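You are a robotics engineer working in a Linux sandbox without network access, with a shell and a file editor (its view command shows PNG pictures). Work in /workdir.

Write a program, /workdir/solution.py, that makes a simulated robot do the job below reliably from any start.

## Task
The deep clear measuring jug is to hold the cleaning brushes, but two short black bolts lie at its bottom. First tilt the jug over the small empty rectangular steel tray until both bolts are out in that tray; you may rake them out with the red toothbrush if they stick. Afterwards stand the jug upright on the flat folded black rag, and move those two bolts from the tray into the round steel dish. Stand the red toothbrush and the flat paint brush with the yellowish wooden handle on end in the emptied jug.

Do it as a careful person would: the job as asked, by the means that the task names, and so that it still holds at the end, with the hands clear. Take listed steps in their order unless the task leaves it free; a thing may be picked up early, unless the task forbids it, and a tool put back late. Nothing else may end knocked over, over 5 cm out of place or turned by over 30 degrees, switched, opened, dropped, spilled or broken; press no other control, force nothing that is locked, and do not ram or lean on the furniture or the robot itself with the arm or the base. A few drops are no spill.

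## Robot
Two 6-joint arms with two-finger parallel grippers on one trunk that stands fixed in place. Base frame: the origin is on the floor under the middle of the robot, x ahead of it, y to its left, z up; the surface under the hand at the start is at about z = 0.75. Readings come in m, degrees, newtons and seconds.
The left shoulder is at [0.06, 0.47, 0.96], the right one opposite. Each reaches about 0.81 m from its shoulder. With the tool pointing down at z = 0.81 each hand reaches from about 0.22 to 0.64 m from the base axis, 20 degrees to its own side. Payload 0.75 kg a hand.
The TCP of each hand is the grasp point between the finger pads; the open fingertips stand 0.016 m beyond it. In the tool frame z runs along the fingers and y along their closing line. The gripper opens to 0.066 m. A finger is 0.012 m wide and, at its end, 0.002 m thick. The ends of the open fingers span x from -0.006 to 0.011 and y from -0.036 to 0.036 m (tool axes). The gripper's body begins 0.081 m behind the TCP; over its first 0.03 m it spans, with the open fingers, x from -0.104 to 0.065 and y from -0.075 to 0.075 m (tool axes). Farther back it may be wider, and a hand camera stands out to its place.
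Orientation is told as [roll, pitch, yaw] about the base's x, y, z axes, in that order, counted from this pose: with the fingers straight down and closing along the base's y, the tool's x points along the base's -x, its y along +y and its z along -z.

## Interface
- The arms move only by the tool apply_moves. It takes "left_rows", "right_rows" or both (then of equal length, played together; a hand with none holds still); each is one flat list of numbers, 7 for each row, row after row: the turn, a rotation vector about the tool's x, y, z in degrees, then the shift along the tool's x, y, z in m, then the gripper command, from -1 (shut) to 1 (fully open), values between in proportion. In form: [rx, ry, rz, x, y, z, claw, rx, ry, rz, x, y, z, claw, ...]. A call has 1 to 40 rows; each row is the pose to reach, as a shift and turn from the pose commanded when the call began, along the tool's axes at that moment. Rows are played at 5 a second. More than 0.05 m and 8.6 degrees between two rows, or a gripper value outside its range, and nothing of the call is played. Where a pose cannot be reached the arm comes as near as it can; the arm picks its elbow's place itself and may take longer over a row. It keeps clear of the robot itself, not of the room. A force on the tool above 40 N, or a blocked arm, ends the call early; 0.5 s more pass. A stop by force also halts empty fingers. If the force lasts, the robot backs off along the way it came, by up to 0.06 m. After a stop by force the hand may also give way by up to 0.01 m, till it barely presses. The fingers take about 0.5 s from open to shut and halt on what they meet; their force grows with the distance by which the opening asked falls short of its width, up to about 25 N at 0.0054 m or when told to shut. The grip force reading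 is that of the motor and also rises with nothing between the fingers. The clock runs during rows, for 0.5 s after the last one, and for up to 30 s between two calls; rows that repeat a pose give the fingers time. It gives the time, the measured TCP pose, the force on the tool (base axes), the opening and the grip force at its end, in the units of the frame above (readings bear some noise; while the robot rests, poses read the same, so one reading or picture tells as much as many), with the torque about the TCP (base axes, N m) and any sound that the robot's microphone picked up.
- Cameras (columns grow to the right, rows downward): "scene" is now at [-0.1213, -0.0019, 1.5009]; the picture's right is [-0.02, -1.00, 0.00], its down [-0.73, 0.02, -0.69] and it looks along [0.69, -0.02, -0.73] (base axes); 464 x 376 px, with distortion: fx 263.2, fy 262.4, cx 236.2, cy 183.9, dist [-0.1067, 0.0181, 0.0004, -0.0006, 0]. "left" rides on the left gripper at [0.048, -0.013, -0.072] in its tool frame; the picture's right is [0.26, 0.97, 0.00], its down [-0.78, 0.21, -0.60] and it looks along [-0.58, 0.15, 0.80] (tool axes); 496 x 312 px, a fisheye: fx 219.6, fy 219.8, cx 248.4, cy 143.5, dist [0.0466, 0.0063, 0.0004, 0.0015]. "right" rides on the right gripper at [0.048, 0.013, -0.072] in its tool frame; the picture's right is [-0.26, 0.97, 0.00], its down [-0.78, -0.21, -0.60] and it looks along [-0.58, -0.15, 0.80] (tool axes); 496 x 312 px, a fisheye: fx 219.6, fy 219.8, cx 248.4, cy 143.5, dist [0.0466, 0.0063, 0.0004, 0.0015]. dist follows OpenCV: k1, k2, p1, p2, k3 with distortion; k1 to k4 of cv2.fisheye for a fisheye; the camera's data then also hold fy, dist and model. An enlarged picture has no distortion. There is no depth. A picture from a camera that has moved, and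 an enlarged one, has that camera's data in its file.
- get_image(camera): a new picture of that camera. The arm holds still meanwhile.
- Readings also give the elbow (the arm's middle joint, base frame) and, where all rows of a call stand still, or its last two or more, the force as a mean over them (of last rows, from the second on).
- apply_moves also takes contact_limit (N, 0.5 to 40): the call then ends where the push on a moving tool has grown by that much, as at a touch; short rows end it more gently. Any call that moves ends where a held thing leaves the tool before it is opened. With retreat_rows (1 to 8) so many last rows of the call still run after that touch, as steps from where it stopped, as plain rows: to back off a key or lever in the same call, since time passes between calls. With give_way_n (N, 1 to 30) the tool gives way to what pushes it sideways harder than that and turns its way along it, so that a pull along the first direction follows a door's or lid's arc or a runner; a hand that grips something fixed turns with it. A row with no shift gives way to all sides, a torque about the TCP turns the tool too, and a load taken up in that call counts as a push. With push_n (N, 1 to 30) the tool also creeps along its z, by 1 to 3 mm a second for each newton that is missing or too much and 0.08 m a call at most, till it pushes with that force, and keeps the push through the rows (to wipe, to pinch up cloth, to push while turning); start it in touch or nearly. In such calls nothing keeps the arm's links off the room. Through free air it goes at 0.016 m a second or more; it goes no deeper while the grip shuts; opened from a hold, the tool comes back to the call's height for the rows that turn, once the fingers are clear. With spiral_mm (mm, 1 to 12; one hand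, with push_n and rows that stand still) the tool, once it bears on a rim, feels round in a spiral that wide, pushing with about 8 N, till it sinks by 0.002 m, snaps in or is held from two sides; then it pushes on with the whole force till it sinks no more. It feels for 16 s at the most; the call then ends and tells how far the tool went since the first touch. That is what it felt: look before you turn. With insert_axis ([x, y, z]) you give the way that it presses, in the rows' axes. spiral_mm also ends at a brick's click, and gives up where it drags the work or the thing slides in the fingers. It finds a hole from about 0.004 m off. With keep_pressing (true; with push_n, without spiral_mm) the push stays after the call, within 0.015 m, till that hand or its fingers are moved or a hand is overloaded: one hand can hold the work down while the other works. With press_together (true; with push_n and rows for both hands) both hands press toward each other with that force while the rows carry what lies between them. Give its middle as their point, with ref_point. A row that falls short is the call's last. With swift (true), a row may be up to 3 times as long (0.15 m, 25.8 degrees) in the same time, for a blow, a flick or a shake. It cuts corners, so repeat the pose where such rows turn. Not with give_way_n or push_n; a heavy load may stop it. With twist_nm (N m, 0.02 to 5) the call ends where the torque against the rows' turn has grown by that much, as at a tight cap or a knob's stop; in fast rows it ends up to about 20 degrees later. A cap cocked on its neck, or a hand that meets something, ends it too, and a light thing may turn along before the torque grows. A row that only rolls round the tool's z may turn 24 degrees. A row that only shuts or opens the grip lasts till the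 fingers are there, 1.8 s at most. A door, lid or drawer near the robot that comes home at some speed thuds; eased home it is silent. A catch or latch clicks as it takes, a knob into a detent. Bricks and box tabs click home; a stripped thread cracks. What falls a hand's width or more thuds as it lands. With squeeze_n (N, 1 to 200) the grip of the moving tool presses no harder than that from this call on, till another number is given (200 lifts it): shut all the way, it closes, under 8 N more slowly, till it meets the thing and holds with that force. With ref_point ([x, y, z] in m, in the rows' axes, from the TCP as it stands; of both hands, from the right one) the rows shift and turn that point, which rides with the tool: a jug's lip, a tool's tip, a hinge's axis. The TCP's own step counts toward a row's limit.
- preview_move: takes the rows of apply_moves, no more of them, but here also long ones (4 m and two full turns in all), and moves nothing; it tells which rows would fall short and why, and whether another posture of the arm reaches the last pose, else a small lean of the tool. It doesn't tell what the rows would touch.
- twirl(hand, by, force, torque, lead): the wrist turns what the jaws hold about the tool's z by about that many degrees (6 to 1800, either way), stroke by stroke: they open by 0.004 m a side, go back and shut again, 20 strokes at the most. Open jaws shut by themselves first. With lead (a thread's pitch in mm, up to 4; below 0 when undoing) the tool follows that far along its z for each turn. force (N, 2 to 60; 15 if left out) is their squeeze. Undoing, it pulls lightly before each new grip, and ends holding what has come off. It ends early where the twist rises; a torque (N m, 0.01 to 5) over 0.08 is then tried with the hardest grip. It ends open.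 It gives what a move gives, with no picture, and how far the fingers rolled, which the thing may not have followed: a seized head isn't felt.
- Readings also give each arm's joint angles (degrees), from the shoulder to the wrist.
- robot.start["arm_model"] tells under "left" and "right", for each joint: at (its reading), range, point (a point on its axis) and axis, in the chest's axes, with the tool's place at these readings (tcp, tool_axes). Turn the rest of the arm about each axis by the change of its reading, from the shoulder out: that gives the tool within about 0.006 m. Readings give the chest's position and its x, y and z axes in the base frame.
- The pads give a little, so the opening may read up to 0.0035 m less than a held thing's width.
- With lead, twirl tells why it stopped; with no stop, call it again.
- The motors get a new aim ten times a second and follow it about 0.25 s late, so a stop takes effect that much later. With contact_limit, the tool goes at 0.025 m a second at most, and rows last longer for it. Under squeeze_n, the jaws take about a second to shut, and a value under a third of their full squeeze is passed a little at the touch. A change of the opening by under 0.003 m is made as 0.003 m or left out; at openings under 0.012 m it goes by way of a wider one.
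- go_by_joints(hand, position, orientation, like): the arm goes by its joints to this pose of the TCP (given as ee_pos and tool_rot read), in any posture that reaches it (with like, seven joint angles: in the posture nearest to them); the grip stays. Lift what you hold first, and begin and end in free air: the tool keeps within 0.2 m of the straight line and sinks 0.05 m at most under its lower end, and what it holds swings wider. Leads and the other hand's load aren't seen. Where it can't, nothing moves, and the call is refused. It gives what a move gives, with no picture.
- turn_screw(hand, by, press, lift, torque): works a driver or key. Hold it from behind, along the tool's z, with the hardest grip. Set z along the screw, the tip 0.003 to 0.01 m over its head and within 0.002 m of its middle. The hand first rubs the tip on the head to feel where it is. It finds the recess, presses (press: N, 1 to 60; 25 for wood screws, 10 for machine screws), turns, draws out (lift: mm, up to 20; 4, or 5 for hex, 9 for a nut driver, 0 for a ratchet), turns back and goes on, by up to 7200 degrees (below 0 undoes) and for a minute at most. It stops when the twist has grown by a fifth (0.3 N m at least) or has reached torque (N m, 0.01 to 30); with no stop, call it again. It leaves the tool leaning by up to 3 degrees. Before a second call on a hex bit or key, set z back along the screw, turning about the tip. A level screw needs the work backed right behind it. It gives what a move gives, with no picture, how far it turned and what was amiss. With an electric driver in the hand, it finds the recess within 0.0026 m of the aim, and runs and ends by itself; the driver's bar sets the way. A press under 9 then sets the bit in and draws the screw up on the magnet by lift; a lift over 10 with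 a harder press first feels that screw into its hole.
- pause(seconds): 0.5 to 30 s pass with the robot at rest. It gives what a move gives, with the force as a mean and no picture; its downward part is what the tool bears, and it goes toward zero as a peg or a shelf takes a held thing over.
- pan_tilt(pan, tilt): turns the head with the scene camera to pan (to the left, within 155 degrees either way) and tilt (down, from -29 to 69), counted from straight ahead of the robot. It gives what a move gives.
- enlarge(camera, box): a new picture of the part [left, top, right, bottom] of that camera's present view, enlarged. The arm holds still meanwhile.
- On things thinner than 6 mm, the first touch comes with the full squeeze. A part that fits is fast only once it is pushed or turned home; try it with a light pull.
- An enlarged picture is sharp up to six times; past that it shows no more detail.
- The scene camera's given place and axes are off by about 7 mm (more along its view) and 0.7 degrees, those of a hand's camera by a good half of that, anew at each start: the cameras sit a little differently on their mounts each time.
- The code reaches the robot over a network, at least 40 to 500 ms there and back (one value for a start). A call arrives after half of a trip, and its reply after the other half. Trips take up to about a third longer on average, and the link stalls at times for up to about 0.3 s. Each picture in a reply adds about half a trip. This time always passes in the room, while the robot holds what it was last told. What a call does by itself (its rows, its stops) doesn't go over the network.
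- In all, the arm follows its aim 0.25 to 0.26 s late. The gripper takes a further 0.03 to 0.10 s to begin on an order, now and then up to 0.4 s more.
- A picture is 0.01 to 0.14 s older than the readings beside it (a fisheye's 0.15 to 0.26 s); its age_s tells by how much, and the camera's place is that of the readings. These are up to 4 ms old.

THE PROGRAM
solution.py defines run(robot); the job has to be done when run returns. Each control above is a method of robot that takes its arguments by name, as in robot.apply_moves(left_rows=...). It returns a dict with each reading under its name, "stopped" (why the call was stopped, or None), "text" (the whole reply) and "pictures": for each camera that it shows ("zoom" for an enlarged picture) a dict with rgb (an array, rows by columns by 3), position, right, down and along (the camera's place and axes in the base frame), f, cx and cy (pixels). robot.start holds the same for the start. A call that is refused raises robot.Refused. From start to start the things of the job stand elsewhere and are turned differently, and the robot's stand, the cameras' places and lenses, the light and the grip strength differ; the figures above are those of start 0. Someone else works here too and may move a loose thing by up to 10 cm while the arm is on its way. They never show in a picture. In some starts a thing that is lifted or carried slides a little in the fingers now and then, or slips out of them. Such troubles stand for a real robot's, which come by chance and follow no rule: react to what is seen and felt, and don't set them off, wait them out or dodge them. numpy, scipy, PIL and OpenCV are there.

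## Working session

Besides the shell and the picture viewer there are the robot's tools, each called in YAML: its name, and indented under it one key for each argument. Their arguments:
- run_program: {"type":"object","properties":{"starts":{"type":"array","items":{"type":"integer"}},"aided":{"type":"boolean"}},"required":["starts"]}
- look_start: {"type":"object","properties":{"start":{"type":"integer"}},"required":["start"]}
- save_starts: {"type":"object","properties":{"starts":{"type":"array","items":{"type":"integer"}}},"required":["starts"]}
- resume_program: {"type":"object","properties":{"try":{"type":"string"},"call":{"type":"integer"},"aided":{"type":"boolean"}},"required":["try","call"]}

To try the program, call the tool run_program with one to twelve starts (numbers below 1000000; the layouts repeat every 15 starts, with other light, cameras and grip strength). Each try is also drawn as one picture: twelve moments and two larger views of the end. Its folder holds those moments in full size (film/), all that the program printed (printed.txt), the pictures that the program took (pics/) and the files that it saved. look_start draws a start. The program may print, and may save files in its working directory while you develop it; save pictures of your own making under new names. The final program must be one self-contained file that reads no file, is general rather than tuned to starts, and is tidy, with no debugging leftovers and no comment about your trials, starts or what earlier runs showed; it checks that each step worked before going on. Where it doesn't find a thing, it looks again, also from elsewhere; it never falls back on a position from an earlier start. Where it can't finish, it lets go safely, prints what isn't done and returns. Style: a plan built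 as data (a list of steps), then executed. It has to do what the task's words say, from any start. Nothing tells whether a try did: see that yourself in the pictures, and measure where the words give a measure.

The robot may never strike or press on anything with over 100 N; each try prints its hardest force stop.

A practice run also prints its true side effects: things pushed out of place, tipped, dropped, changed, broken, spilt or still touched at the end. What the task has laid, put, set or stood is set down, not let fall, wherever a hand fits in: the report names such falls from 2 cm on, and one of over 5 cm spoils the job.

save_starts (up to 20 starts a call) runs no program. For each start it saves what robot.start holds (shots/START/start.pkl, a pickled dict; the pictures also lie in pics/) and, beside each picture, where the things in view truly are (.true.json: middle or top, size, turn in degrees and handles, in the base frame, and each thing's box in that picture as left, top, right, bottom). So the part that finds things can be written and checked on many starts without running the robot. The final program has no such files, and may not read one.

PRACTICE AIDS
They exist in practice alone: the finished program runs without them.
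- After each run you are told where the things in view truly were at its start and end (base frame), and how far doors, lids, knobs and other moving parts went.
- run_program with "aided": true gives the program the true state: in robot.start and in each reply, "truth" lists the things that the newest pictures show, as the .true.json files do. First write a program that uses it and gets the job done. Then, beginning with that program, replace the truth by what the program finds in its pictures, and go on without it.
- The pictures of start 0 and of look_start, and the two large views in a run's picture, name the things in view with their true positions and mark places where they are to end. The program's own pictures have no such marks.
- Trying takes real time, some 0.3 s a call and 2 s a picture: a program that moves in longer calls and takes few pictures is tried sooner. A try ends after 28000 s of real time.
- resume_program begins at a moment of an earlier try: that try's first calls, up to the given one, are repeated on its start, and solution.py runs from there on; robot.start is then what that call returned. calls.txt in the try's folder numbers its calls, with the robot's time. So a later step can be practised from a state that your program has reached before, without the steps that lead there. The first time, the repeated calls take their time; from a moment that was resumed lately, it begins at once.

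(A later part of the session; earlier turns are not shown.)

```bash
cd /workdir && cat src/30_arm.py src/40_calibration.py src/50_rig.py
```

```text
# ---------------------------------------------------------------- arms

JOINTS = [0, 1, 3, 4, 5, 6]                 # the readings that belong to real joints
FULL_OPENING = 0.066
CRUISE = TABLE + 0.19                       # above this height a hand clears all things


class Linkage:
    """Kinematics of one arm: a waist, two links in a plane and a ball wrist."""

    def __init__(self, model, chest):
        point = np.array(model["point"], float)
        self.sense = float(np.sign(model["axis"][0][2]))
        self.shoulder = np.array(chest) + point[1]
        upper = point[3] - point[1]
        self.upper = np.linalg.norm(upper)
        self.fore = np.linalg.norm(point[5] - point[3])
        self.hand = np.linalg.norm(np.array(model["tcp"]) - point[5])
        outward = upper @ heading(self.sense * model["at"][0])
        self.kink = math.degrees(math.atan2(outward, upper[2])) - model["at"][1]
        self.low, self.high = np.array(model["range"], float)[JOINTS].T

    def joints_at(self, q):
        """Elbow, wrist and the pose of the tool."""
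        plane = about_z(self.sense * q[0])
        elbow = self.shoulder + self.upper * (plane @ about_y(q[1] + self.kink))[:, 2]
        fore = plane @ about_y(q[1] + q[2])
        wrist = elbow + self.fore * fore[:, 2]
        R = fore @ about_z(self.sense * q[3]) @ about_y(q[4]) @ about_z(self.sense * q[5])
        return elbow, wrist, Pose(wrist + self.hand * R[:, 2], R)

    def forward(self, q):
        return self.joints_at(q)[2]

    def place_wrist(self, wrist):
        """The first three joints; out of reach, the elbow is straight."""
        x, y, z = (wrist - self.shoulder).T
        cosine = (x * x + y * y + z * z - self.upper ** 2 - self.fore ** 2) / (2 * self.upper * self.fore)
        bend = np.arccos(np.clip(cosine, -1, 1))
        lift = np.arctan2(np.hypot(x, y), z) - np.arctan2(self.fore * np.sin(bend), self.upper + self.fore * np.cos(bend))
        return np.degrees([self.sense * np.arctan2(y, x), lift, bend]).T + [0, -self.kink, self.kink]

    def inverse(self, pose):
        """Joint angles with the wrist bent downward."""
        axes = pose.R.reshape(-1, 3, 3)
        q = self.place_wrist(pose.p.reshape(-1, 3) - self.hand * axes[..., 2])
        fore = Rotation.from_euler("ZY", np.c_[self.sense * q[:, 0], q[:, 1] + q[:, 2]], degrees=True).as_matrix()
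        M = np.swapaxes(fore, 1, 2) @ axes
        wrist = np.degrees([self.sense * np.arctan2(M[:, 1, 2], M[:, 0, 2]), np.arccos(np.clip(M[:, 2, 2], -1, 1)),
                            self.sense * np.arctan2(M[:, 2, 1], -M[:, 2, 0])])
        return np.c_[q, wrist.T].reshape(*pose.p.shape[:-1], 6)


class Arm:
    """Moves one arm in calibrated coordinates and keeps track of what it was told."""

    def __init__(self, rig, name):
        self.rig, self.name = rig, name
        self.links = Linkage(rig.reading["arm_model"][name], rig.reading["chest position"])
        self.errors = np.zeros(15)          # joint zeros, base place, camera place, camera turn
        self.claw = 1.0
        self.way = np.array([0, 0.45, 0.45, 0, 0, 0])       # the way in which each joint last turned
        self.trim = 0.0                     # the lag of the joints beyond the usual, as last measured
        q = self.links.inverse(self.read_pose)
        self.told = self.links.forward(q + self.lead(q, self.way))

    @property
    def read_pose(self):
        reading = self.rig.reading
        R = Rotation.from_euler("xyz", reading[self.name + "_tool_rot"], degrees=True).as_matrix()
        return Pose(reading[self.name + "_ee_pos"], R @ aim(0))

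    @property
    def angles(self):
        return np.array(self.rig.reading[self.name + "_joint angles"], float)[JOINTS]

    @property
    def opening(self):
        return self.rig.reading[self.name + "_gripper_width"]

    @property
    def pose(self):
        return self.corrected(self.angles, self.read_pose, self.errors)

    def corrected(self, angles, read, errors):
        """Where the tool really is at these readings."""
        change = self.links.forward(angles + errors[:6]) @ self.links.forward(angles).inverse()
        return (change @ read).shifted(errors[6:9] * 1e-3)

    def camera_pose(self, angles, read, given, errors):
        """Where the hand camera really is, from the pose given with its picture."""
        mount = read.inverse() @ given
        mount = Pose(mount.p + errors[9:12] * 1e-3, turn(errors[12:15]) @ mount.R)
        return self.corrected(angles, read, errors) @ mount

    def solve(self, pose):
        """Joint readings at which the tool really has this pose."""
        return self.links.inverse(pose.shifted(-self.errors[6:9] * 1e-3)) - self.errors[:6]

    def slack(self, chains):
        """Degrees left to a joint's limit or to a straight joint along chains of poses; below zero if out of reach."""
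        q, links = self.solve(chains), self.links
        left = np.minimum(q - links.low, links.high - q)
        left[..., 2] = np.minimum(left[..., 2], 2 * (q[..., 2] - links.kink - 14))
        left[..., 4] = np.minimum(left[..., 4], q[..., 4] - 15)
        jumps = np.abs(np.diff(q, axis=-2)).max((-1, -2), initial=0)
        return np.where(jumps > 60, -90.0, left.min((-1, -2)))

    def angles_for(self, pose):
        q = self.solve(pose)
        if q[2] + self.errors[2] < self.links.kink + 3:
            raise Trouble(f"the {self.name} hand cannot reach {pose.p.round(2)}")
        return q

    def forearm(self, pose):
        """Points on the middle line of the forearm with the tool at this pose."""
        elbow, wrist, _ = self.links.joints_at(self.links.inverse(pose))
        return np.linspace(wrist, elbow, 12)

    def lead(self, q, way):
        """Degrees by which the order has to be ahead of the soft joints, for their load and for their friction."""
        _, wrist, tool = self.links.joints_at(q)
        lever = span((wrist + tool.p) / 2, self.links.shoulder) - 0.45
        friction = np.array([0.11, 0.92 + 1.4 * lever, 0.35, 0.08, 0.16, 0.14])
        return [0, -1.2 - 2.8 * lever, -0.4, 0, 0, 0] + way * friction

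    def play(self, orders):
        """Sends poses as rows. Raises Trouble if the robot stops on the way."""
        for first in range(0, len(orders), 40):
            part = orders[first:first + 40]
            back = self.told.inverse()
            rows = [[*turn_vector((back @ o).R), *(back @ o).p, self.claw] for o in part]
            reply = self.rig.call("apply_moves", **{self.name + "_rows": np.ravel(rows).tolist()})
            self.told = part[-1]
            if reply["stopped"]:
                self.told, self.way = self.read_pose, np.array([0, 1, 1, 0, 0, 0])
                raise Trouble(f"the {self.name} arm was stopped: {reply['stopped']}")
            if self.told.gap(self.read_pose)[0] > 0.055:
                raise Trouble(f"the {self.name} arm is held back")

    def run_through(self, orders, speed, spin):
        """Plays a chain of poses at so many m and degrees a row, with a soft start and end."""
        chain = [self.told, *orders]
        gaps = np.array([a.gap(b) for a, b in zip(chain, chain[1:])])
        marks = np.r_[0.0, np.cumsum(np.maximum(gaps[:, 0] / speed, gaps[:, 1] / spin) + 1e-6)]
        count = int(marks[-1] + 2) if marks[-1] > 1 else 1
        steps = np.minimum(1.0, 0.5 * np.minimum(np.arange(count) + 1, count - np.arange(count)))
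        rows = []
        for mark in np.cumsum(steps) * marks[-1] / steps.sum():
            k = min(np.searchsorted(marks, mark), len(chain) - 1)
            rows.append(chain[k - 1].toward(chain[k], (mark - marks[k - 1]) / (marks[k] - marks[k - 1])))
        self.play(rows + rows[-1:])

    def follow(self, poses, speed=0.012, spin=5.0):
        """Moves the tool through the poses. A joint's slack is taken up before it turns round."""
        joints, orders = [self.angles_for(pose) for pose in in_steps([self.pose, *poses])], []
        for ends in zip(joints, joints[1:]):
            self.way = np.clip(self.way + (ends[1] - ends[0]) / 0.06, -1, 1)
            orders += [self.links.forward(q + self.lead(q, self.way) + self.trim) for q in ends]
        self.run_through(orders, speed, spin)

    def nudge(self, target):
        """A short, exact move from free air: the lag that the joints show now is allowed for."""
        q = self.solve(self.pose)
        self.trim = np.clip(self.links.inverse(self.told) - q - self.lead(q, self.way), -2.5, 2.5)
        self.follow([target])

    def settle(self, target, within=0.0015, tries=4):
        """Nudges the tool until it rests at the target."""
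        for _ in range(tries):
            distance, angle = self.pose.gap(target)
            if distance < within and angle < 1.2:
                break
            self.nudge(target)

    def touch_down(self, target):
        """Lowers the tool to the target. If a surface stops it short of that, it eases off till it barely touches."""
        self.nudge(target)
        short = self.pose.p[2] - target.p[2]
        if short > 0.001:
            self.follow([self.pose.raised(0.001), target.raised(short + 0.0008)])

    def lifted(self, pose, floor, outline):
        """The pose raised until the outline is over the floor, and drawn in as far as reach demands."""
        pose = pose.raised(max(0.0, floor - pose(outline)[:, 2].min()))
        way = pose.p - self.links.hand * pose.R[:, 2] - self.links.shoulder - self.errors[6:9] * 1e-3
        room = math.sqrt(max((0.99 * (self.links.upper + self.links.fore)) ** 2 - way[2] ** 2, 0.0))
        return pose.shifted(min(0.0, room - math.hypot(*way[:2])) * heading(bearing(way)))

    def route(self, target, floor, outline):
        """Poses that lead up over the floor, across by turning each wrist joint evenly, and down to the target."""
        links, ends = self.links, [self.lifted(pose, floor, outline) for pose in (self.pose, target)]
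        start, end = (self.angles_for(pose) for pose in ends)
        first, last = links.joints_at(start)[1], links.joints_at(end)[1]
        across = []
        for share in np.linspace(0, 1, 25):
            wrist, q = first + share * (last - first), start + share * (end - start)
            for _ in range(4):
                q[:3] = links.place_wrist(wrist)
                pose = links.forward(q + self.errors[:6]).shifted(self.errors[6:9] * 1e-3)
                wrist = wrist + UP * max(0.0, floor - pose(outline)[:, 2].min())
            across.append(pose)
        return [*across, target]

    def sweep(self, route, speed, spin):
        self.trim = 0.0
        self.follow(route, speed, spin)

    def travel(self, target):
        """Takes the empty hand to the target, over all things."""
        self.sweep(self.route(target, CRUISE, hand_outline(self.opening)), 0.045, 8.0)

    def set_opening(self, width):
        last, self.claw = self.claw, float(np.clip(2 * width / FULL_OPENING - 1, -1, 1))
        if self.claw != last:
            self.play([self.told] * 3)


# ---------------------------------------------------------------- calibration

Shot = namedtuple("Shot", "arm angles read view")
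SCENE_SPREAD = np.array([6, 6, 7, 0.5, 0.5, 0.5])
ARM_SPREAD = np.array([0.5, 0.5, 0.5, 2.5, 2.5, 3.0, 4, 4, 4, 4, 4, 4, 0.3, 0.3, 0.3])
GRAIN_GRID = Grid(BENCH, 0.0015)


def fingertip_edges(opening):
    """Points on the outline of both fingertips, and the outline's direction, in tool axes."""
    points, directions = [], []
    for side in (-1, 1):
        near, far = np.array([[0.0094, side * opening / 2, 0.016], [-0.0011, side * opening / 2, 0.016]])
        for start, way, shares in ((near, [0.15, side * 0.6, -1], np.linspace(0.003, 0.02, 8)),
                                   (near, far - near, np.linspace(0.2, 0.8, 8)),
                                   (far, [-0.18, 0, -1], np.linspace(0.003, 0.025, 8))):
            points += [start + share * np.array(way) for share in shares]
            directions += [unit(way)] * len(shares)
    return np.array(points), np.array(directions)


def image_normals(view, points, directions):
    pixels = view.project(points)
    along = unit(view.project(points + 1e-4 * directions) - pixels)
    return pixels, np.stack([-along[..., 1], along[..., 0]], -1)


def find_camera_shift(shots, opening):
    """How far the hand camera sits off its given place, in mm, judged by the fingertips in its view."""
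    grey = blur(np.percentile([s.view.log_grey for s in shots], 80, axis=0).astype(np.float32), 0.7)
    view = View(shots[0].view.picture, shots[0].read.inverse() @ shots[0].view.pose)
    points, directions = fingertip_edges(opening)

    def steps(shifts, offsets):
        pixels, normals = image_normals(view, points - 1e-3 * shifts[:, None], directions)
        there = pixels[:, :, None] + offsets[:, None] * normals[:, :, None]
        ahead, behind = (pick_pixels(grey, (there + s * normals[:, :, None]).reshape(len(shifts), -1, 2))
                         for s in (1.0, -1.0))
        return pixels, normals, np.abs(ahead - behind).reshape(there.shape[:3])

    trials = np.array(list(itertools.product(np.arange(-14, 14.1), np.arange(-14, 14.1), np.arange(-15, 16, 1.5))))
    shift = trials[np.minimum(steps(trials, np.zeros(1))[2], 0.4).sum((1, 2)).argmax()]
    offsets = np.arange(-3, 3.01, 0.1)
    for _ in range(2):
        pixels, normals, strength = (a[0] for a in steps(shift[None], offsets))
        edge = pixels + offsets[strength.argmax(1), None] * normals
        shift = least_squares(lambda s: ((view.project(points - 1e-3 * s) - edge) * normals).sum(1),
                              shift, loss="soft_l1", f_scale=0.5).x
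    return shift


def bench_grain(view):
    """The fine mottle of the bare bench as seen from above, with strong edges left out."""
    grid = GRAIN_GRID
    grey, known = view.flatten(view.log_grey, grid, TABLE)
    way = grid.points(TABLE) - view.pose.p
    known &= (way ** 2).sum(2) / (view.pose.p[2] - TABLE) < 0.0045 * view.focal[0]
    known &= grey > np.log(45.0)
    mask = known.astype(np.float32)
    rough = np.abs(blur_within(grey, mask, 1.2) - blur_within(grey, mask, 4)) > 0.06
    edges = cv2.morphologyEx(rough.astype(np.uint8) & known, cv2.MORPH_OPEN, np.ones((2, 2), np.uint8))
    mask *= 1 - cv2.dilate(edges, disc(3))
    grain = blur_within(grey, mask, 1.2) - blur_within(grey, mask, 4)
    return grain / np.sqrt(blur_within(grain * grain, mask, 4) + 0.004 ** 2) * mask, mask


def grain_map(views):
    total, weight = 0.0, 1e-6
    for view in views:
        grain, mask = bench_grain(view)
        total, weight = total + grain * mask, weight + mask
    return (total / weight).astype(np.float32)


def match_grain(bench, view, reach):
    """Pairs of a ray of the view, in camera axes, and the point of the bench map that it shows."""
    half = 14
    grain, mask = bench_grain(view)
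    cover = cv2.blur(mask, (2 * half + 1, 2 * half + 1))
    edge, pairs = half + reach, []
    for i, j in itertools.product(*(range(edge, n - edge, 11) for n in grain.shape)):
        if cover[i, j] < 0.7:
            continue
        fit = cv2.matchTemplate(bench[i - edge:i + edge + 1, j - edge:j + edge + 1],
                                grain[i - half:i + half + 1, j - half:j + half + 1], cv2.TM_CCOEFF_NORMED)
        _, best, _, (b, a) = cv2.minMaxLoc(fit)
        if best > 0.45 and 0 < a < 2 * reach and 0 < b < 2 * reach:
            da = (fit[a + 1, b] - fit[a - 1, b]) / (4 * best - 2 * (fit[a + 1, b] + fit[a - 1, b]) + 1e-9)
            db = (fit[a, b + 1] - fit[a, b - 1]) / (4 * best - 2 * (fit[a, b + 1] + fit[a, b - 1]) + 1e-9)
            pairs.append([i, j, i + a + da - reach, j + b + db - reach])
    pairs = np.array(pairs).reshape(-1, 4)
    seen, mapped = (np.c_[GRAIN_GRID.place(*pairs[:, k:k + 2].T), np.full(len(pairs), TABLE)] for k in (0, 2))
    return (seen - view.pose.p) @ view.pose.R, mapped


def adjusted(pose, change):
    """A pose shifted by three mm values and turned by three degree values."""
    return Pose(pose.p + change[:3] * 1e-3, turn(change[3:6]) @ pose.R)


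def agreeing_pairs(pose, rays, mapped):
    """Keeps the largest set of pairs that one small correction of the camera pose explains."""
    def misses(change):
        camera = adjusted(pose, change)
        return (meet_level(camera.p, rays @ camera.R.T) - mapped)[:, :2] * 1e3

    if len(rays) < 15:
        return rays[:0], mapped[:0]
    spread = np.array([15, 15, 15, 3, 3, 4.0])
    first = misses(np.zeros(6))
    slope = np.stack([(misses(0.01 * axis) - first) / 0.01 for axis in np.eye(6)], -1)
    chance, guesses = np.random.default_rng(0), []
    for _ in range(600):
        three = chance.choice(len(rays), 3, replace=False)
        guesses.append(np.linalg.lstsq(np.r_[slope[three].reshape(6, 6), np.diag(1 / spread)],
                                       np.r_[-first[three].ravel(), np.zeros(6)], rcond=None)[0])
    change = max(guesses, key=lambda g: np.exp(-((first + slope @ g) ** 2).sum(1) / 10).sum())
    for limit in (6.0, 3.5, 2.5):
        good = np.linalg.norm(misses(change), axis=1) < limit
        change = least_squares(lambda c: np.r_[misses(c)[good].ravel(), c / spread], change).x
    good &= good.sum() >= 15
    return rays[good], mapped[good]


def calibrate(scene_views, shots, camera_shifts):
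    """Errors of the head camera and of each arm that make all pictures of the bench agree.

    Returns them with the number of pairs in each shot that they explain.
    """
    bench, eye = grain_map(scene_views), scene_views[0].pose
    blocks = {name: slice(6 + 15 * k, 21 + 15 * k) for k, name in enumerate(HANDS)}
    spread, expected = np.r_[SCENE_SPREAD, ARM_SPREAD, ARM_SPREAD], np.zeros(36)
    for name, shift in camera_shifts.items():
        expected[blocks[name]][9:12], spread[blocks[name]][9:12] = shift, 0.7

    def camera(shot, x):
        return shot.arm.camera_pose(shot.angles, shot.read, shot.view.pose, x[blocks[shot.arm.name]])

    def on_map(shot, x):
        return eye @ adjusted(eye, x[:6]).inverse() @ camera(shot, x)

    def misses(shot, rays, mapped, x):
        hand, head = camera(shot, x), adjusted(eye, x[:6])
        there = meet_level(head.p, (mapped - eye.p) @ eye.R @ head.R.T)
        return (meet_level(hand.p, rays @ hand.R.T) - there)[:, :2] * 1e3

    def cost(x, pairs, softness):
        parts = [(x - expected) / spread]
        for shot, (rays, mapped) in zip(shots, pairs):
            miss = misses(shot, rays, mapped, x)
            damped = miss / np.sqrt(1 + (miss ** 2).sum(1, keepdims=True) / softness ** 2)
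            parts.append(damped.ravel() * 4 / math.sqrt(len(rays) + 30))
        return np.concatenate(parts)

    x = expected.copy()
    for reach in (40, 10, 6):
        views = [View(shot.view.picture, on_map(shot, x)) for shot in shots]
        pairs = [agreeing_pairs(view.pose, *match_grain(bench, view, reach)) for view in views]
        for softness in (30.0, 6.0, 2.0) if reach > 10 else (2.0,):
            x = least_squares(cost, x, args=(pairs, softness), x_scale=spread, ftol=1e-5).x
    support = [int((np.linalg.norm(misses(shot, *pair, x), axis=1) < 3.0).sum()) for shot, pair in zip(shots, pairs)]
    return x[:6], {name: x[block] for name, block in blocks.items()}, support


# ---------------------------------------------------------------- the robot as a whole

JOINT_BOX = 0.04 * np.array(list(itertools.product((-1, 1), repeat=3)))


class Rig:
    """Both arms and the three cameras, in one calibrated frame."""

    def __init__(self, robot):
        self.robot = robot
        self.reading = dict(robot.start)
        self.arms = {name: Arm(self, name) for name in HANDS}
        self.head_error = np.zeros(6)
        self.wide = {name: View(robot.start["pictures"][name]) for name in ("scene", *HANDS)}
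        self.mounts = {name: self.arms[name].read_pose.inverse() @ self.wide[name].pose for name in HANDS}

    def call(self, control, **arguments):
        try:
            reply = getattr(self.robot, control)(**arguments)
        except self.robot.Refused as refusal:
            raise Trouble(f"{control} was refused: {refusal}") from refusal
        self.reading.update(reply)
        return reply

    def picture(self, camera, box=None):
        if box is None:
            return self.call("get_image", camera=camera)["pictures"][camera]
        return self.call("enlarge", camera=camera, box=box)["pictures"]["zoom"]

    def eye(self, camera, given=None):
        """The calibrated pose of a camera."""
        if camera == "scene":
            return adjusted(given or self.wide[camera].pose, self.head_error)
        arm = self.arms[camera]
        return arm.camera_pose(arm.angles, arm.read_pose, arm.read_pose @ self.mounts[camera], arm.errors)

    def look(self, camera, points=None):
        """A calibrated view: the whole picture, or an enlargement that holds the points."""
        box = None
        if points is not None:
            box = View(self.wide[camera].picture, self.eye(camera)).box(points)
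        if box and camera != "scene" and max(box[2] - box[0], box[3] - box[1]) > 280:
            box = None
        view = View(self.picture(camera, box), self.eye(camera))
        for arm in self.arms.values():
            parts = [arm.pose(part) for part in hand_parts(arm.opening)]
            if camera == "scene":
                joints = [arm.links.shoulder, *arm.links.joints_at(arm.angles)[:2]]
                parts += [np.r_[a + JOINT_BOX, b + JOINT_BOX] for a, b in zip(joints, joints[1:])]
            for part in parts if camera == "scene" else parts[:2] * (camera == arm.name):
                view.hide(part)
        return view

    def park(self, name):
        """Takes an empty hand to its own side, out of the head camera's way."""
        arm = self.arms[name]
        rest = Pose(arm.links.shoulder + [0.2, -0.16 * arm.links.sense, 0.14], aim(-35 * arm.links.sense))
        if arm.pose.gap(rest)[0] > 0.03:
            arm.travel(rest)

    def survey(self):
        """Enlarged head views that together cover the bench."""
        x0, x1, y0, y1 = BENCH
        xs, ys = (x0, 0.5, x1), np.linspace(y0, y1, 4)
        return [self.look("scene", [[x, y, TABLE] for x in xs[i:i + 2] for y in ys[j:j + 2]])
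                for i in range(2) for j in range(3)]

    def calibration_shots(self, name, stations):
        arm, shots = self.arms[name], []
        sense = arm.links.sense
        for x, y, z, azimuth, lean in stations:
            arm.travel(Pose([x, y * sense, z], aim(azimuth * sense, lean)))
            self.call("pause", seconds=0.5)
            shots.append(Shot(arm, arm.angles, arm.read_pose, View(self.picture(name))))
        self.park(name)
        return shots

    def calibrate(self):
        """Measures the errors of arms and cameras. Returns the survey in the calibrated frame."""
        self.call("pan_tilt", pan=0.0, tilt=55.0)
        for name in HANDS:
            self.park(name)
        self.wide["scene"] = View(self.picture("scene"))
        views, shots = self.survey(), []
        for stations in CALIBRATION_STATIONS:
            for name in HANDS:
                shots += self.calibration_shots(name, stations)
            shifts = {name: find_camera_shift([s for s in shots if s.arm.name == name], arm.opening)
                      for name, arm in self.arms.items()}
            head_error, errors, support = calibrate(views, shots, shifts)
            if all(sum(n >= 30 for n, s in zip(support, shots) if s.arm.name == name) >= 3 for name in HANDS):
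                self.head_error = head_error
                for name, arm in self.arms.items():
                    arm.errors = errors[name]
                return [View(view.picture, self.eye("scene")) for view in views]
        raise Trouble("the hand cameras do not recognise the bench")


# x, y, z, azimuth and lean of the right hand; mirrored for the left. The second set is a reserve.
CALIBRATION_STATIONS = (
    ((0.52, -0.30, 0.97, 30, 5), (0.42, -0.20, 0.97, 100, 10), (0.30, -0.05, 0.97, 20, 0),
     (0.36, -0.12, 0.98, 170, -15), (0.33, -0.22, 0.97, 60, -20)),
    ((0.45, -0.10, 0.98, 40, 0), (0.55, -0.40, 0.98, 70, 0), (0.30, -0.15, 0.97, 0, 0),
     (0.40, -0.25, 0.98, 130, 0)))
```

```bash
cd /workdir && cat src/60_planning.py src/80_plan.py dev/dbg.py dev/truthbolts.py build.sh
```

```text
# ---------------------------------------------------------------- grasps and ways

# the tool's pose in the thing's own axes, the opening, and how far the hand comes along its fingers
Grasp = namedtuple("Grasp", "pose opening stroke cost")
Hold = namedtuple("Hold", "arm name grasp")
# for each way a thing's poses from the approach to the aim, and whether it rests there without the hand
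Ways = namedtuple("Ways", "poses cost rests", defaults=[True])
HOVER = 0.045                               # a hand looks once more from this far off its aim
TIGHT, ROOMY = 0.003, 0.010                 # the least clearance, and the one beyond which more is of no use


def fingertips_at(point, axes):
    return Pose(point - axes @ TIP, axes)


def backed(pose, by):
    """A tool pose drawn back along the fingers."""
    return pose.shifted(-by * pose.R[..., 2])


def resting_grasp(point, axes, opening, cost):
    """A grasp of a flat thing, with the fingers down on what it lies on."""
    pose = fingertips_at(point, axes)
    lowest = pose(np.concatenate(hand_parts(opening)[:2]))[:, 2].min()
    return Grasp(pose.raised(-lowest - 0.0015), opening, HOVER, cost)


def jug_grasps():
    """Grips of the handle from either side, with one finger between it and the wall."""
    for azimuth, (lean, roll, z, cost) in itertools.product((-90, 90), ((75, 0, 0.097, 0), (82, 0, 0.104, 0.1), (65, 180, 0.097, 0.4))):
        axes = aim(azimuth, lean, roll)
        yield Grasp(fingertips_at([-0.0955, 0.0, z] + 0.011 * axes[:, 2], axes), 0.031, 0.075, cost)


def brush_grasps(name):
    """Grasps near the end of the handle and, only to shift a brush, nearer to its middle."""
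    for lean, sideways in itertools.product((40, 47, 30), (0, -10, 10)):
        cost = abs(lean - 40) / 50 + abs(sideways) / 15
        yield resting_grasp([BRUSHES[name][0] + 0.021, 0, 0], turn([sideways, 0, 0]) @ aim(0, lean), 0.032, cost)
    for x, lean, sideways, roll in itertools.product((-0.04, -0.015), (0, -20, 20), (0, -10, 10), (0, 180)):
        yield resting_grasp([x, 0, 0], turn([sideways, 0, 0]) @ aim(0, lean, roll), 0.03, 2 + abs(sideways) / 15)


def bolt_grasps():
    """Grasps across the bolt and, where there is no room for that, by its two ends."""
    for askew, opening, aside, cost in ((0, 0.028, 0, 0), (0, 0.02, 0, 0.3), (0, 0.024, -0.005, 0.4), (25, 0.028, 0, 0.5),
                                        (-25, 0.028, 0, 0.5), (90, 0.036, 0, 0.6), (90, 0.042, 0.003, 0.8),
                                        (90, 0.042, -0.003, 0.8)):
        for lean, roll in itertools.product((0, -20, 20, -35, 35), (0, 180)):
            yield resting_grasp(aside * heading(askew), aim(askew, lean, roll), opening, cost + abs(lean) / 60)


GRASPS = {"jug": list(jug_grasps()), "bolt": list(bolt_grasps()), **{name: list(brush_grasps(name)) for name in BRUSHES}}


def from_above(aims, height=HOVER):
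    """Ways straight down to aims, given as pairs of a pose and a cost."""
    poses, costs = zip(*aims)
    lifts = stacked([lying(0, 0, 0, z) for z in np.linspace(height, 0, int(height / 0.03) + 2)])
    return Ways(lifts @ stacked(poses)[:, None], np.array(costs))


def pouring_ways(tray, most):
    """Ways to tip the jug over its spout by so many degrees, the lip low over the tray."""
    def tipped(azimuth, tilt):
        axes = about_z(azimuth) @ about_y(tilt)
        height = np.interp(tilt, (0, 25, 60, 90, 110), (0.205, 0.18, 0.12, 0.05, 0.03))
        return Pose(tray.p - 0.055 * heading(azimuth) + height * UP - axes @ JUG_LIP, axes)

    azimuths = np.arange(0, 360, 10)
    return Ways(stacked([stacked([tipped(a, tilt) for tilt in np.linspace(0, most, 11)]) for a in azimuths]),
                0.5 * np.abs(np.sin(np.radians(azimuths - tray.yaw))), rests=False)


def rag_ways(rag):
    """Ways to stand the jug on the middle of the rag's wide part."""
    return from_above((lying(*rag(RAG_MIDDLE)[:2], yaw, TABLE + FLOORS["rag"][1]), 0) for yaw in range(0, 360, 10))


def basin_ways(name, basin):
    """Ways to bring a bolt down to the floor of the dish or the tray; the higher ones are a last resort."""
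    floor, spots = basin.p + FLOORS[name][1] * UP, [*ring(0.018, 8), (0.0, 0.0)]
    return from_above(((Pose(floor + [*spot, gap + abs(pitch) / 6000], about_z(yaw) @ about_y(pitch)), cost + abs(pitch) / 200)
                       for gap, cost in ((0.003, 0.0), (0.008, 0.3), (0.025, 2.0)) for spot in spots
                       for yaw, pitch in itertools.product(range(0, 360, 20), range(-54, 55, 6))), 0.05)


def standing(name, foot, toward, lean, facing):
    """The pose of a brush on its bristles, leaning toward one azimuth and with its upper side to another."""
    axes = turn(lean * heading(toward + 90)) @ about_z(facing) @ about_y(90)
    return Pose(foot - axes @ [BRUSHES[name][1], 0.0, 0.0045], axes)


def jug_ways(jug, name):
    """Ways to lower a brush into the jug until its bristles nearly touch the floor."""
    def aims():
        for gap, facing, turned in itertools.product((0.003, 0.012), range(0, 360, 15), range(0, 360, 45)):
            for lean, shift, cost in ((9, 0.019, 0.0), (12, 0.008, 0.3), (0, 0.02, 0.3)):
                foot = jug.p + (JUG_FLOOR + gap) * UP + shift * heading(facing + turned)
                yield standing(name, foot, facing + turned, lean, facing), cost + 40 * gap

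    return from_above(aims(), JUG_HEIGHT + 0.02)


def spare_ways(name, home, room):
    """Ways to set a thing aside on the bare strip of the bench from the jug's first place to the front."""
    spots = [lying(home[0] - back, home[1] + aside, yaw) for back in (0.0, 0.05, 0.1) for aside in (0.0, -0.05, 0.05)
             for yaw in range(0, 360, 20)]
    return from_above((spot, 1 - room.clearance(spot(SOLIDS[name][::5]), 0.04) / 0.04) for spot in spots)


def bare(hold):
    return hand_outline(hold.grasp.opening)


def carried(hold):
    """The hand and what it holds, in tool axes."""
    load = SOLIDS[hold.name]
    return np.r_[bare(hold), hold.grasp.pose.inverse()(load[::len(load) // 600 + 1])]


def comfort(arm, chains):
    """Up to one for chains of tool poses that keep the joints off their limits."""
    slack = arm.slack(chains)
    return np.where(slack > 4, np.minimum(slack, 20) / 20, -np.inf)


def freedom(arm, poses, outline, room, wanted):
    """Up to one for a chain of tool poses, reached from above, with room all round; minus infinity if less than wanted."""
    clear = ROOMY
    for pose in (*poses[::-1], poses[0].raised(0.05), poses[0].raised(0.1)):
        clear = min(clear, room.clearance(pose(outline), ROOMY), pose(HAND_CORNERS)[:, 2].min() - TABLE - 0.006)
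        if clear < max(TIGHT, wanted * ROOMY):
            return -np.inf
    forearms = np.r_[arm.forearm(poses[0]), arm.forearm(poses[-1])]
    return clear / ROOMY if room.clearance(forearms, 0.06) > 0.045 else -np.inf


def legs(hold, ways, shape):
    """The tool's chains on the ways, and those of the open hand at their ends, each with the outline that moves."""
    chains = ways.poses @ hold.grasp.pose
    strokes = stacked([lying(0, 0, 0, -share * hold.grasp.stroke) for share in (1.0, 0.5, 0.0)])
    return [(chains, shape(hold))] + [(chains[:, -1:] @ strokes, bare(hold))] * ways.rests


def best_way(holds, ways, room, least=-np.inf, shape=carried):
    """The way that suits all the holds best, and its merit; None if no way has more merit than the least."""
    moves, chosen = [(hold.arm, legs(hold, ways, shape)) for hold in holds], None
    hopes = sum(1 + np.min([comfort(arm, chains) for chains, _ in parts], 0) for arm, parts in moves) - ways.cost
    for k in np.argsort(-hopes):
        merit = hopes[k]
        if merit <= least + 0.02:
            break
        for arm, parts in moves:
            free = 1.0
            for chains, outline in parts:
                if merit + free - 1 > least:
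                    free = min(free, freedom(arm, chains[k], outline, room, least - merit + 1))
            merit += free - 1
        if merit > least:
            least, chosen = merit, ways.poses[k]
    return chosen, least


def rated_holds(arms, name, ways, room, least=-np.inf, shape=carried):
    """The holds with which a thing can go one of the ways, each after its merit, the best one first."""
    rated = []
    for arm, grasp in itertools.product(arms, GRASPS[name]):
        hold = Hold(arm, name, grasp)
        way, merit = best_way([hold], ways, room, least + grasp.cost, shape)
        if way is not None:
            rated.append((merit - grasp.cost, hold))
    return sorted(rated, key=lambda pair: -pair[0])


def best_hold(starts, ways, room):
    """Of rated holds, the one that best goes one of the ways, or None, and the merit of both parts."""
    least, chosen = 0.0, None
    for merit, hold in starts:
        way, finish = best_way([hold], ways, room, least - merit)
        if way is not None:
            least, chosen = merit + finish, hold
    return chosen, least


def best_detour(starts, finishes, spare, room):
    """Of rated holds, one with which to set a thing aside so that another can finish, and the way; or None."""
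    least, chosen = -np.inf, None
    for (merit, hold), (finish, second) in itertools.product(starts[:8], finishes[:8]):
        way, between = best_way([hold, second], spare, room, max(least - merit - finish, 2.0))
        if way is not None:
            least, chosen = merit + between + finish, (hold, way)
    return chosen
# ---------------------------------------------------------------- the plan

# what is to be achieved, the skill that does it, the check that it holds, and whether it must hold at the end
Step = namedtuple("Step", "words do done lasting")
PLAN = [
    Step("calibrate and find all things", Job.get_bearings, Job.has_bearings, False),
    Step("tilt the jug over the tray until both bolts lie in the tray", Job.pour, Job.bolts_are_out, False),
    Step("stand the jug upright on the rag", Job.stand_jug, Job.jug_is_on_rag, True),
    Step("move one bolt into the dish", Job.move_bolt, lambda job: job.bolts_are_in_dish(1), False),
    Step("move the other bolt into the dish", Job.move_bolt, lambda job: job.bolts_are_in_dish(2), True),
    *(Step(f"stand the {name} in the jug", functools.partial(Job.stand_brush, name=name),
           functools.partial(Job.brush_stands, name=name), True) for name in BRUSHES)]
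TRIES = 5


def achieve(job, step):
    """Works on a step until its check holds or the tries are spent."""
    troubled = False
    for tried in range(TRIES + 1):
        try:
            if troubled:
                job.recover()
            troubled = False
            if step.done(job):
                return True
            if tried < TRIES:
                step.do(job)
        except Trouble as trouble:
            print(f"While trying to {step.words}: {trouble}.")
            troubled = True
    return False


def run(robot):
    job = Job(robot)
    steps = PLAN + [step for step in PLAN if step.lasting]
    undone = list(itertools.dropwhile(lambda step: achieve(job, step), steps))
    try:
        job.let_go()
    except Trouble as trouble:
        print(f"The hands could not be cleared: {trouble}.")
    print("Not done: " + "; ".join(dict.fromkeys(step.words for step in undone)) if undone else "The job is done.")


# ---- development: tracing of the job
def _truth_in(names):
    T=next((e['truth'] for e in _LOG[::-1] if e['truth']),[])
    return [(t['name'][:7],t['centre'],t.get('yaw'),t.get('tilt')) for t in T if t['name'] in names]
def _P(p): return f"({p.p[0]:.3f},{p.p[1]:.3f},{p.p[2]:.3f} yaw {p.yaw:.0f} tilt {p.tilt:.0f})"
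def _wrap(name):
    f=getattr(Job,name)
    def g(self,*a,**k):
        old=_logged.tag; _logged.tag=name+''.join(' '+x for x in a if isinstance(x,str))+''.join(' '+x.name for x in a if isinstance(x,Hold))
        t=_time.process_time(); print(f'> {_logged.tag}')
        h0=self.hold
        try: r=f(self,*a,**k)
        finally: tag,_logged.tag=_logged.tag,old
        if name=='check_hold':
            d=h0.grasp.pose.inverse()@self.hold.grasp.pose
            print('   seat change mm',((d(TIP)-TIP)*1e3).round(1),'deg',turn_vector(d.R).round(1))
        if name in('count_bolts',): print('   bolts',a[0],[_P(b) for b in self.bolts[a[0]]])
        if _time.process_time()-t>8: print(f'< {tag} cpu {_time.process_time()-t:.0f}')
        return r
    setattr(Job,name,g)
for _n in 'sight peek seek take_stock count_bolts sight_bolt check_hold take bring put fetch let_go recover pour stand_jug move_bolt stand_brush brush_stands'.split(): _wrap(_n)
_search=search
def search(views,name,*a,**k):
    r=_search(views,name,*a,**k); print('   search',name,len(views),_P(r[0]),round(r[1],2)); return r
_fs=find_standing
def find_standing(v,name,jug):
    p,s=_fs(v,name,jug); print('   standing',name,round(s,2),'foot',((p([BRUSHES[name][1],0,0.0045])-jug.p)*1e3).round(),'lean',round(math.degrees(math.acos(-p.R[2,0]))),'toward',round(bearing(-p.R[:,0]))); return p,s
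_refine=refine
def refine(views,model,pose,shift,swing,about=np.zeros(3),first=1000):
    r=_refine(views,model,pose,shift,swing,about,first)
    if first>1000: print('   seat score',round(r[1],2),'was',round(likeness(views,model,pose.p[None],pose.R[None])[0],2),'each',[round(likeness([v],model,r[0].p[None],r[0].R[None])[0],2) for v in views])
    return r
_look=Rig.look
def _look2(self,*a,**k):
    v=_look(self,*a,**k); _LOG[-1]['free']=np.packbits(v.free); 
    if _JOB: j=_JOB[0]; _LOG[-1]['things']={n:(p.p,p.R) for n,p in j.things.items()}; _LOG[-1]['hold']=j.hold and (j.hold.arm.name,j.hold.name,j.hold.grasp.pose.p,j.hold.grasp.pose.R,j.hold.arm.pose.p,j.hold.arm.pose.R)
    return v
Rig.look=_look2
_JOB=[]
_init=Job.__init__
def _init2(self,robot): _init(self,robot); _JOB[:]=[self]
Job.__init__=_init2
_run=run
def run(robot):
    import traceback
    try: _run(robot)
    except Exception: print(traceback.format_exc()); raise
    finally:
        print('END clock',_JOB[0].rig.reading['clock'],'calls',_logged.n,'pictures',len(_LOG),'cpu',round(_time.process_time())); _save()
        _out.close(); _b.print(*[l for l in open('out.txt').read().split('\n') if l.startswith(('While','Not done','The ','END'))],sep='\n')


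def find_bolts(views,grid,z,allowed):
    job=_JOB[0]; T=max(([t for t in e['truth'] if t['name']=='short bolt'] for e in _LOG[-len(views):]),key=len)
    tray=next(t for e in _LOG[::-1] for t in e['truth'] if t['name']=='small steel tray')
    off=job.things['tray'].p-tray['centre']; out=[]
    for t in T:
        p=np.array(t['centre'])+off
        if grid.xs[0]<p[0]<grid.xs[-1] and grid.ys[0]<p[1]<grid.ys[-1] and abs(t['centre'][2]-0.759-0.01*(_logged.tag.endswith('dish')))<0.008: out.append(lying(p[0],p[1],t['yaw']+180,z))
    return out
#!/bin/bash
# build.sh            -> final file;  build.sh extra.py ... -> with development hooks
cd /workdir
if [ $# -eq 0 ]; then cat src/*.py > solution.py; else cat src/*.py dev/hook.py "$@" > solution.py; fi
cat src/*.py > dev/sol.py
python3 -m py_compile solution.py
```

```bash
cd /workdir && cat src/70_job.py
```

```text
# ---------------------------------------------------------------- skills

LOW = TABLE + 0.075                         # a load is carried at this height where nothing tall is near
STRAY = 0.12                                # a thing is sought this far round its last place
THINGS = ("tray", "dish", "rag", "jug", *BRUSHES)


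def surroundings(points, margin):
    """The corners of a box round the points, wider by the margin."""
    low, high = points.min(0) - [margin, margin, 0], points.max(0) + [margin, margin, 0]
    return np.array(list(itertools.product(*zip(low, high))))


class Job:
    """What is known of the bench, and what the robot can do on it."""

    def __init__(self, robot):
        self.rig = Rig(robot)
        self.arms = list(self.rig.arms.values())
        self.things = {}                    # the last known pose of each thing
        self.bolts = {}                     # the bolts last seen in each place
        self.stood = set()                  # the brushes that stand in the jug
        self.hold = None
        self.home = None                    # where the jug was found
        self.first_sight = None
        self.pours = 0

    # ---- seeing

    def views_of(self, points, arm=None):
        return [self.rig.look(camera, points) for camera in ["scene"] + ([arm.name] if arm else [])]

    def rest_height(self, name, point):
        for below in ("tray", "dish", "rag"):
            if below != name and below in self.things and rests_on(below, self.things[below], point):
                return TABLE + FLOORS[below][1]
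        return TABLE

    def spot(self, views, name, grid, z=TABLE, yaw=0.0, swing=180.0):
        """Seeks a thing in the views and notes its pose. Tells whether it was found."""
        kind = KINDS[name]
        pose, score = search(views, name, grid, z, yaw, swing)
        height = self.rest_height(name, pose.p)
        if height != z:
            pose, score = search(views, name, Grid.around(pose.p, 0.015, grid.step), height, pose.yaw, 30.0, count=1)
        found = max(score, best_view(views, kind.probes, pose)) >= kind.enough
        if found:
            self.things[name] = pose
        return found

    def sight(self, name, arm=None):
        """Finds a thing again near its last place. If it is half hidden, it only has to show that it is still there."""
        last, kind = self.things[name], KINDS[name]
        views = self.views_of(surroundings(last(kind.probes.points.reshape(-1, 3)), 0.06), arm)
        if not self.spot(views, name, Grid.around(last.p, STRAY, kind.step), last.p[2], last.yaw, 50.0):
            pose, _ = refine(views, kind.probes, last, (0.002, 0.002, 0), (0, 0, 1))
            if best_view(views, kind.probes, pose) < 0.6 * kind.enough:
                raise Trouble(f"the {name} is no longer seen in its place")

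    def peek(self, points, ray=-UP):
        """A view of the points between the open fingers of a hand, taken as nearly along the ray as it can be."""
        sights = np.array([aim(azimuth, slant, spin) for slant in (0, 15, 30, 45) for azimuth in range(0, 360, 30)
                           for spin in range(0, 360, 20)])
        rays, options = sights[..., 2], []
        for arm in self.arms:
            mount = self.rig.mounts[arm.name].p
            axes = sights @ about_y(40) @ turn([-math.copysign(9, mount[1]), 0, 0])
            lowest = (axes @ hand_outline(FULL_OPENING)[::7].T)[:, 2].min(1)
            camera = axes @ mount
            distances = (CRUISE - points[:, 2].mean() + camera[:, 2] - lowest) / -rays[:, 2]
            poses = Pose(points.mean(0) - distances[:, None] * rays - camera, axes)
            merits = 3 * rays @ ray + 0.3 * comfort(arm, poses[:, None]) + 0.05 * axes[:, :, 2] @ arm.pose.R[:, 2]
            options.append((merits.max(), arm, poses[merits.argmax()]))
        _, arm, pose = max(options, key=lambda option: option[0])
        self.use(arm)
        arm.set_opening(FULL_OPENING)
        arm.travel(pose)
        return self.rig.look(arm.name, points)

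    def seek(self, name, overview):
        """Finds a thing anywhere on the bench: in the head's overview, else with the hand cameras."""
        grid = Grid(BENCH, KINDS[name].step)
        if self.spot([overview], name, grid):
            return
        for x, y in itertools.product((0.3, 0.55), (-0.1, -0.35, 0.2)):
            point = np.array([x, y, TABLE])
            if self.spot([self.peek(surroundings(point[None], 0.2))], name, Grid.around(point, 0.18, grid.step)):
                return
        raise Trouble(f"the {name} cannot be found")

    def take_stock(self, views):
        overview = mosaic(views)
        for name in THINGS:
            last = self.things.get(name)
            if name not in self.stood and not (last and self.spot([overview], name, Grid.around(last.p, STRAY, KINDS[name].step))):
                self.seek(name, overview)
        return overview

    def count_bolts(self, place, expected):
        """Counts the bolts in the tray or the dish; looks from a second side if they are not as many as expected."""
        self.use()
        self.sight(place)
        pose, (outline, floor) = self.things[place], FLOORS[place]
        corners = pose(np.c_[np.array(outline) * 1e-3, np.zeros(len(outline))])
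        grid = Grid.around(pose.p, np.abs(corners - pose.p).max(), KINDS["bolt"].step)
        views = self.views_of(surroundings(corners, 0.015))
        for ray in (-UP, aim(0, 30)[:, 2]):
            views.append(self.peek(surroundings(corners, 0.01), ray))
            self.bolts[place] = find_bolts(views, grid, pose.p[2] + floor, rests_on(place, pose, grid.points(0)))[:2]
            if len(self.bolts[place]) == expected:
                break
        return len(self.bolts[place])

    def sight_bolt(self, arm):
        """Finds the bolt that is to be taken again, keeping the sense of its axis."""
        last = self.things["bolt"]
        views = self.views_of(surroundings(last.p[None], 0.05), arm)
        found = find_bolts(views, Grid.around(last.p, 0.02, KINDS["bolt"].step), last.p[2], True)
        if not found:
            raise Trouble("the bolt is no longer seen in its place")
        pose = min(found, key=lambda bolt: span(bolt.p, last.p))
        self.things["bolt"] = pose @ lying(0, 0, 180 * (pose.gap(last)[1] > 90), 0)

    def room(self, without):
        others = [(name, pose) for name, pose in self.things.items() if name != without]
        return Room(others + [("bolt", pose) for poses in self.bolts.values() for pose in poses])

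    # ---- handling

    def use(self, arm=None):
        """Parks the arms, except for the one that is to work."""
        for other in self.arms:
            if other is not arm:
                self.rig.park(other.name)

    def holding(self):
        return self.hold is not None and self.hold.arm.opening > 0.0015

    def check_hold(self):
        """Makes sure that the thing is in the fingers, and notes how it sits there."""
        arm, name, grasp = self.hold
        if not self.holding():
            raise Trouble(f"the {name} is not in the fingers")
        if name == "bolt":
            return
        inverse, kind = grasp.pose.inverse(), KINDS[name]
        views = self.views_of(surroundings((arm.pose @ inverse)(SOLIDS[name]), 0.02), arm)
        model = kind.probes._replace(points=inverse(kind.probes.points))
        seat, _ = refine(views, model, arm.pose, (0.005, 0.001, 0.005), (1.5, 8, 1.5), TIP, 4000)
        if best_view(views, model, seat) >= kind.enough:
            self.hold = Hold(arm, name, grasp._replace(pose=grasp.pose @ seat.inverse() @ arm.pose))

    def lift_off(self):
        """Lifts what was grasped; first a little to the side if it lies under or against something."""
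        arm, outline, room = self.hold.arm, carried(self.hold), self.room(self.hold.name)
        start = arm.pose.raised(0.004)

        def clearance(aside):
            return min(room.clearance(start.shifted(aside + h * UP)(outline), 0.005) for h in (0, 0.012, 0.024, 0.036))

        aside = max([np.zeros(3)] + [0.015 * heading(azimuth) for azimuth in range(0, 360, 30)], key=clearance)
        if aside.any():
            arm.follow([start, start.shifted(aside)], 0.005)
        arm.follow([start.shifted(aside).raised(HOVER)], 0.015)

    def close_on(self, hold):
        """Shuts the fingers, a second time if a stop has halted them."""
        self.hold = hold
        try:
            hold.arm.set_opening(0.0)
        except Trouble:
            hold.arm.follow([hold.arm.pose.raised(0.001)] * 2)
            self.rig.call("pause", seconds=1.0)
        if not self.holding():
            raise Trouble(f"the fingers missed the {hold.name}")

    def take(self, hold):
        """Closes in on a thing, looking twice on the way, grasps it and lifts it."""
        arm, name, grasp = hold
        planned = self.things[name]
        self.use(arm)
        arm.set_opening(grasp.opening)
        arm.travel(backed(planned @ grasp.pose, grasp.stroke))
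        for share, within in ((0.8, 0.003), (0.35, 0.0015)):
            self.sight_bolt(arm) if name == "bolt" else self.sight(name, arm)
            distance, angle = planned.gap(self.things[name])
            if distance > 0.01 or angle > 15:
                raise Trouble(f"the {name} has moved")
            arm.settle(backed(self.things[name] @ grasp.pose, share * grasp.stroke), within)
        arm.touch_down(self.things[name] @ grasp.pose)
        self.close_on(Hold(arm, name, grasp._replace(pose=self.things[name].inverse() @ arm.pose)))
        self.lift_off()
        self.check_hold()

    def carry(self, target):
        """Takes the laden hand to the target, low unless the jug is in the way."""
        arm, outline = self.hold.arm, carried(self.hold)
        route = arm.route(target, LOW, outline)
        tall = Room([(name, self.things[name]) for name in ("jug", *self.stood) if self.hold.name != "jug"])
        if any(tall.clearance(np.r_[pose(outline), arm.forearm(pose)], 0.06) < 0.05 for pose in route):
            route = arm.route(target, CRUISE, outline)
        arm.sweep(route, 0.03, 7.0)

    def bring(self, ways_of, goal=None):
        """Carries the held thing to the start of the best way, looks again and returns the tool's poses on it."""
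        for trip in range(5):
            arm, name, grasp = self.hold
            ways = ways_of()
            turns = Rotation.from_matrix((ways.poses[:, 0] @ grasp.pose).R @ arm.pose.R.T).magnitude()
            moves = np.linalg.norm((ways.poses[:, 0] @ grasp.pose).p - arm.pose.p, axis=1)
            ways = ways._replace(cost=ways.cost + (0.1 * turns if trip == 0 else turns + 5 * moves))
            way = best_way([self.hold], ways, self.room(name))[0]
            if way is None:
                raise Trouble(f"the hand finds no way with the {name}")
            poses = way @ grasp.pose
            distance, angle = arm.pose.gap(poses[0])
            if trip > 0 and distance < 0.035 and angle < 20:
                return poses
            self.carry(poses[0])
            self.check_hold()
            if goal:
                self.sight(goal, arm)
        raise Trouble(f"the way with the {self.hold.name} keeps changing")

    def put(self, ways_of, goal=None):
        """Sets the held thing down at the end of the best way, lets go and draws back."""
        poses = self.bring(ways_of, goal)
        arm, name, grasp = self.hold
        arm.settle(poses[0], 0.003)
        arm.settle(poses[-1].raised(0.012), 0.002)
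        arm.touch_down(poses[-1])
        if not self.holding():
            raise Trouble(f"the {name} has slipped out")
        self.things[name] = arm.pose @ grasp.pose.inverse()
        self.release()

    def release(self):
        """Opens the fingers and draws them back."""
        (arm, _, grasp), self.hold = self.hold, None
        arm.set_opening(grasp.opening)
        arm.follow([backed(arm.pose, grasp.stroke).raised(0.002)])

    def spare(self, name):
        return spare_ways(name, self.home, self.room(name))

    def detour(self, starts, ways, least):
        """One of the rated holds, and the way to a spot from where the thing can go one of the ways; or None."""
        name = starts[0][1].name
        room = self.room(name)
        return best_detour(starts, rated_holds(self.arms, name, ways, room, least), self.spare(name), room)

    def put_aside(self, way):
        name = self.hold.name
        self.put(lambda: from_above((way[-1] @ lying(0, 0, yaw, 0), abs(yaw) / 20) for yaw in (0, -10, 10, -20, 20)))
        self.things[name] = lying(*self.things[name].p[:2], self.things[name].yaw)

    def fetch(self, name, ways):
        """Takes a thing so that it can go one of the ways, if need be after moving it to a better place."""
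        for may_shift in (True, False):
            room = self.room(name)
            starts = rated_holds(self.arms, name, from_above([(self.things[name], 0.0)]), room, shape=bare)
            if not starts:
                raise Trouble(f"no hand can take the {name} where it lies")
            hold, merit = best_hold(starts, ways, room)
            detour = may_shift and merit < 2.3 and self.detour(starts, ways, merit - 1.0)
            if not detour:
                break
            self.take(detour[0])
            self.put_aside(detour[1])
        if not hold:
            raise Trouble(f"no hand can take the {name} where it has to go")
        self.take(hold)

    def let_go(self):
        """Sets down what is still held, and takes both hands out of the way."""
        if self.holding():
            name = self.hold.name
            self.check_hold()
            self.put(lambda: basin_ways("tray", self.things["tray"]) if name == "bolt" else self.spare(name))
        if self.hold:
            self.release()
        self.use()

    def recover(self):
        self.let_go()
        self.things.pop("bolt", None)
        self.take_stock(self.rig.survey())

    # ---- the steps of the job

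    def get_bearings(self):
        self.first_sight = self.take_stock(self.rig.calibrate())
        self.home = self.things["jug"].p

    def has_bearings(self):
        return self.home is not None

    def pour(self):
        most = min(125 + 12 * self.pours, 150)

        def ways():
            return pouring_ways(self.things["tray"], most)

        self.bolts.pop("jug", None)
        self.fetch("jug", ways())
        poses, arm = self.bring(ways, "tray"), self.hold.arm
        steep = int(10 * 85 / most) + 1
        arm.follow(list(poses[:steep]), 0.025, 6.0)
        arm.follow(list(poses[steep:]), 0.012, 2.0)
        self.pours += 1
        arm.follow(list(poses[::-1].raised(0.02)), 0.025, 7.0)
        self.check_hold()
        detour = self.detour([(0.0, self.hold)], rag_ways(self.things["rag"]), 0.0)
        if detour:
            self.put_aside(detour[1])
        self.let_go()

    def bolts_are_out(self):
        return self.pours > 0 and self.count_bolts("tray", 2) == 2

    def stand_jug(self):
        def ways():
            return rag_ways(self.things["rag"])

        self.fetch("jug", ways())
        self.put(ways, "rag")

    def jug_is_on_rag(self):
        self.use()
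        self.sight("rag")
        self.sight("jug")
        return span(self.things["jug"].p, self.things["rag"](RAG_MIDDLE)) < 0.02

    def move_bolt(self):
        def ways():
            return basin_ways("dish", self.things["dish"])

        if not self.count_bolts("tray", 2 - len(self.bolts["dish"])):
            raise Trouble("no bolt is seen in the tray")
        self.things["bolt"] = self.bolts["tray"].pop(0)
        self.fetch("bolt", ways())
        self.put(ways, "dish")
        del self.things["bolt"]

    def bolts_are_in_dish(self, count):
        return self.count_bolts("dish", count) >= count

    def stand_brush(self, name):
        def ways():
            return jug_ways(self.things["jug"], name)

        self.use()
        self.sight(name)
        self.fetch(name, ways())
        self.put(ways, "jug")
        self.stood.add(name)

    def brush_stands(self, name):
        if name not in self.stood:
            return False
        self.use()
        self.sight("jug")
        jug = self.things["jug"]
        around = surroundings(jug(SOLIDS["jug"]), 0.02)
        for azimuth in (None, 0, 90, -90):
            view = self.rig.look("scene", around) if azimuth is None else self.peek(around, aim(azimuth, 45)[:, 2])
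            pose, score = find_standing(view, name, jug)
            if score >= KINDS[name].enough:
                self.things[name] = pose
                return True
        self.stood.remove(name)
        raise Trouble(f"the {name} is not seen standing in the jug")
```

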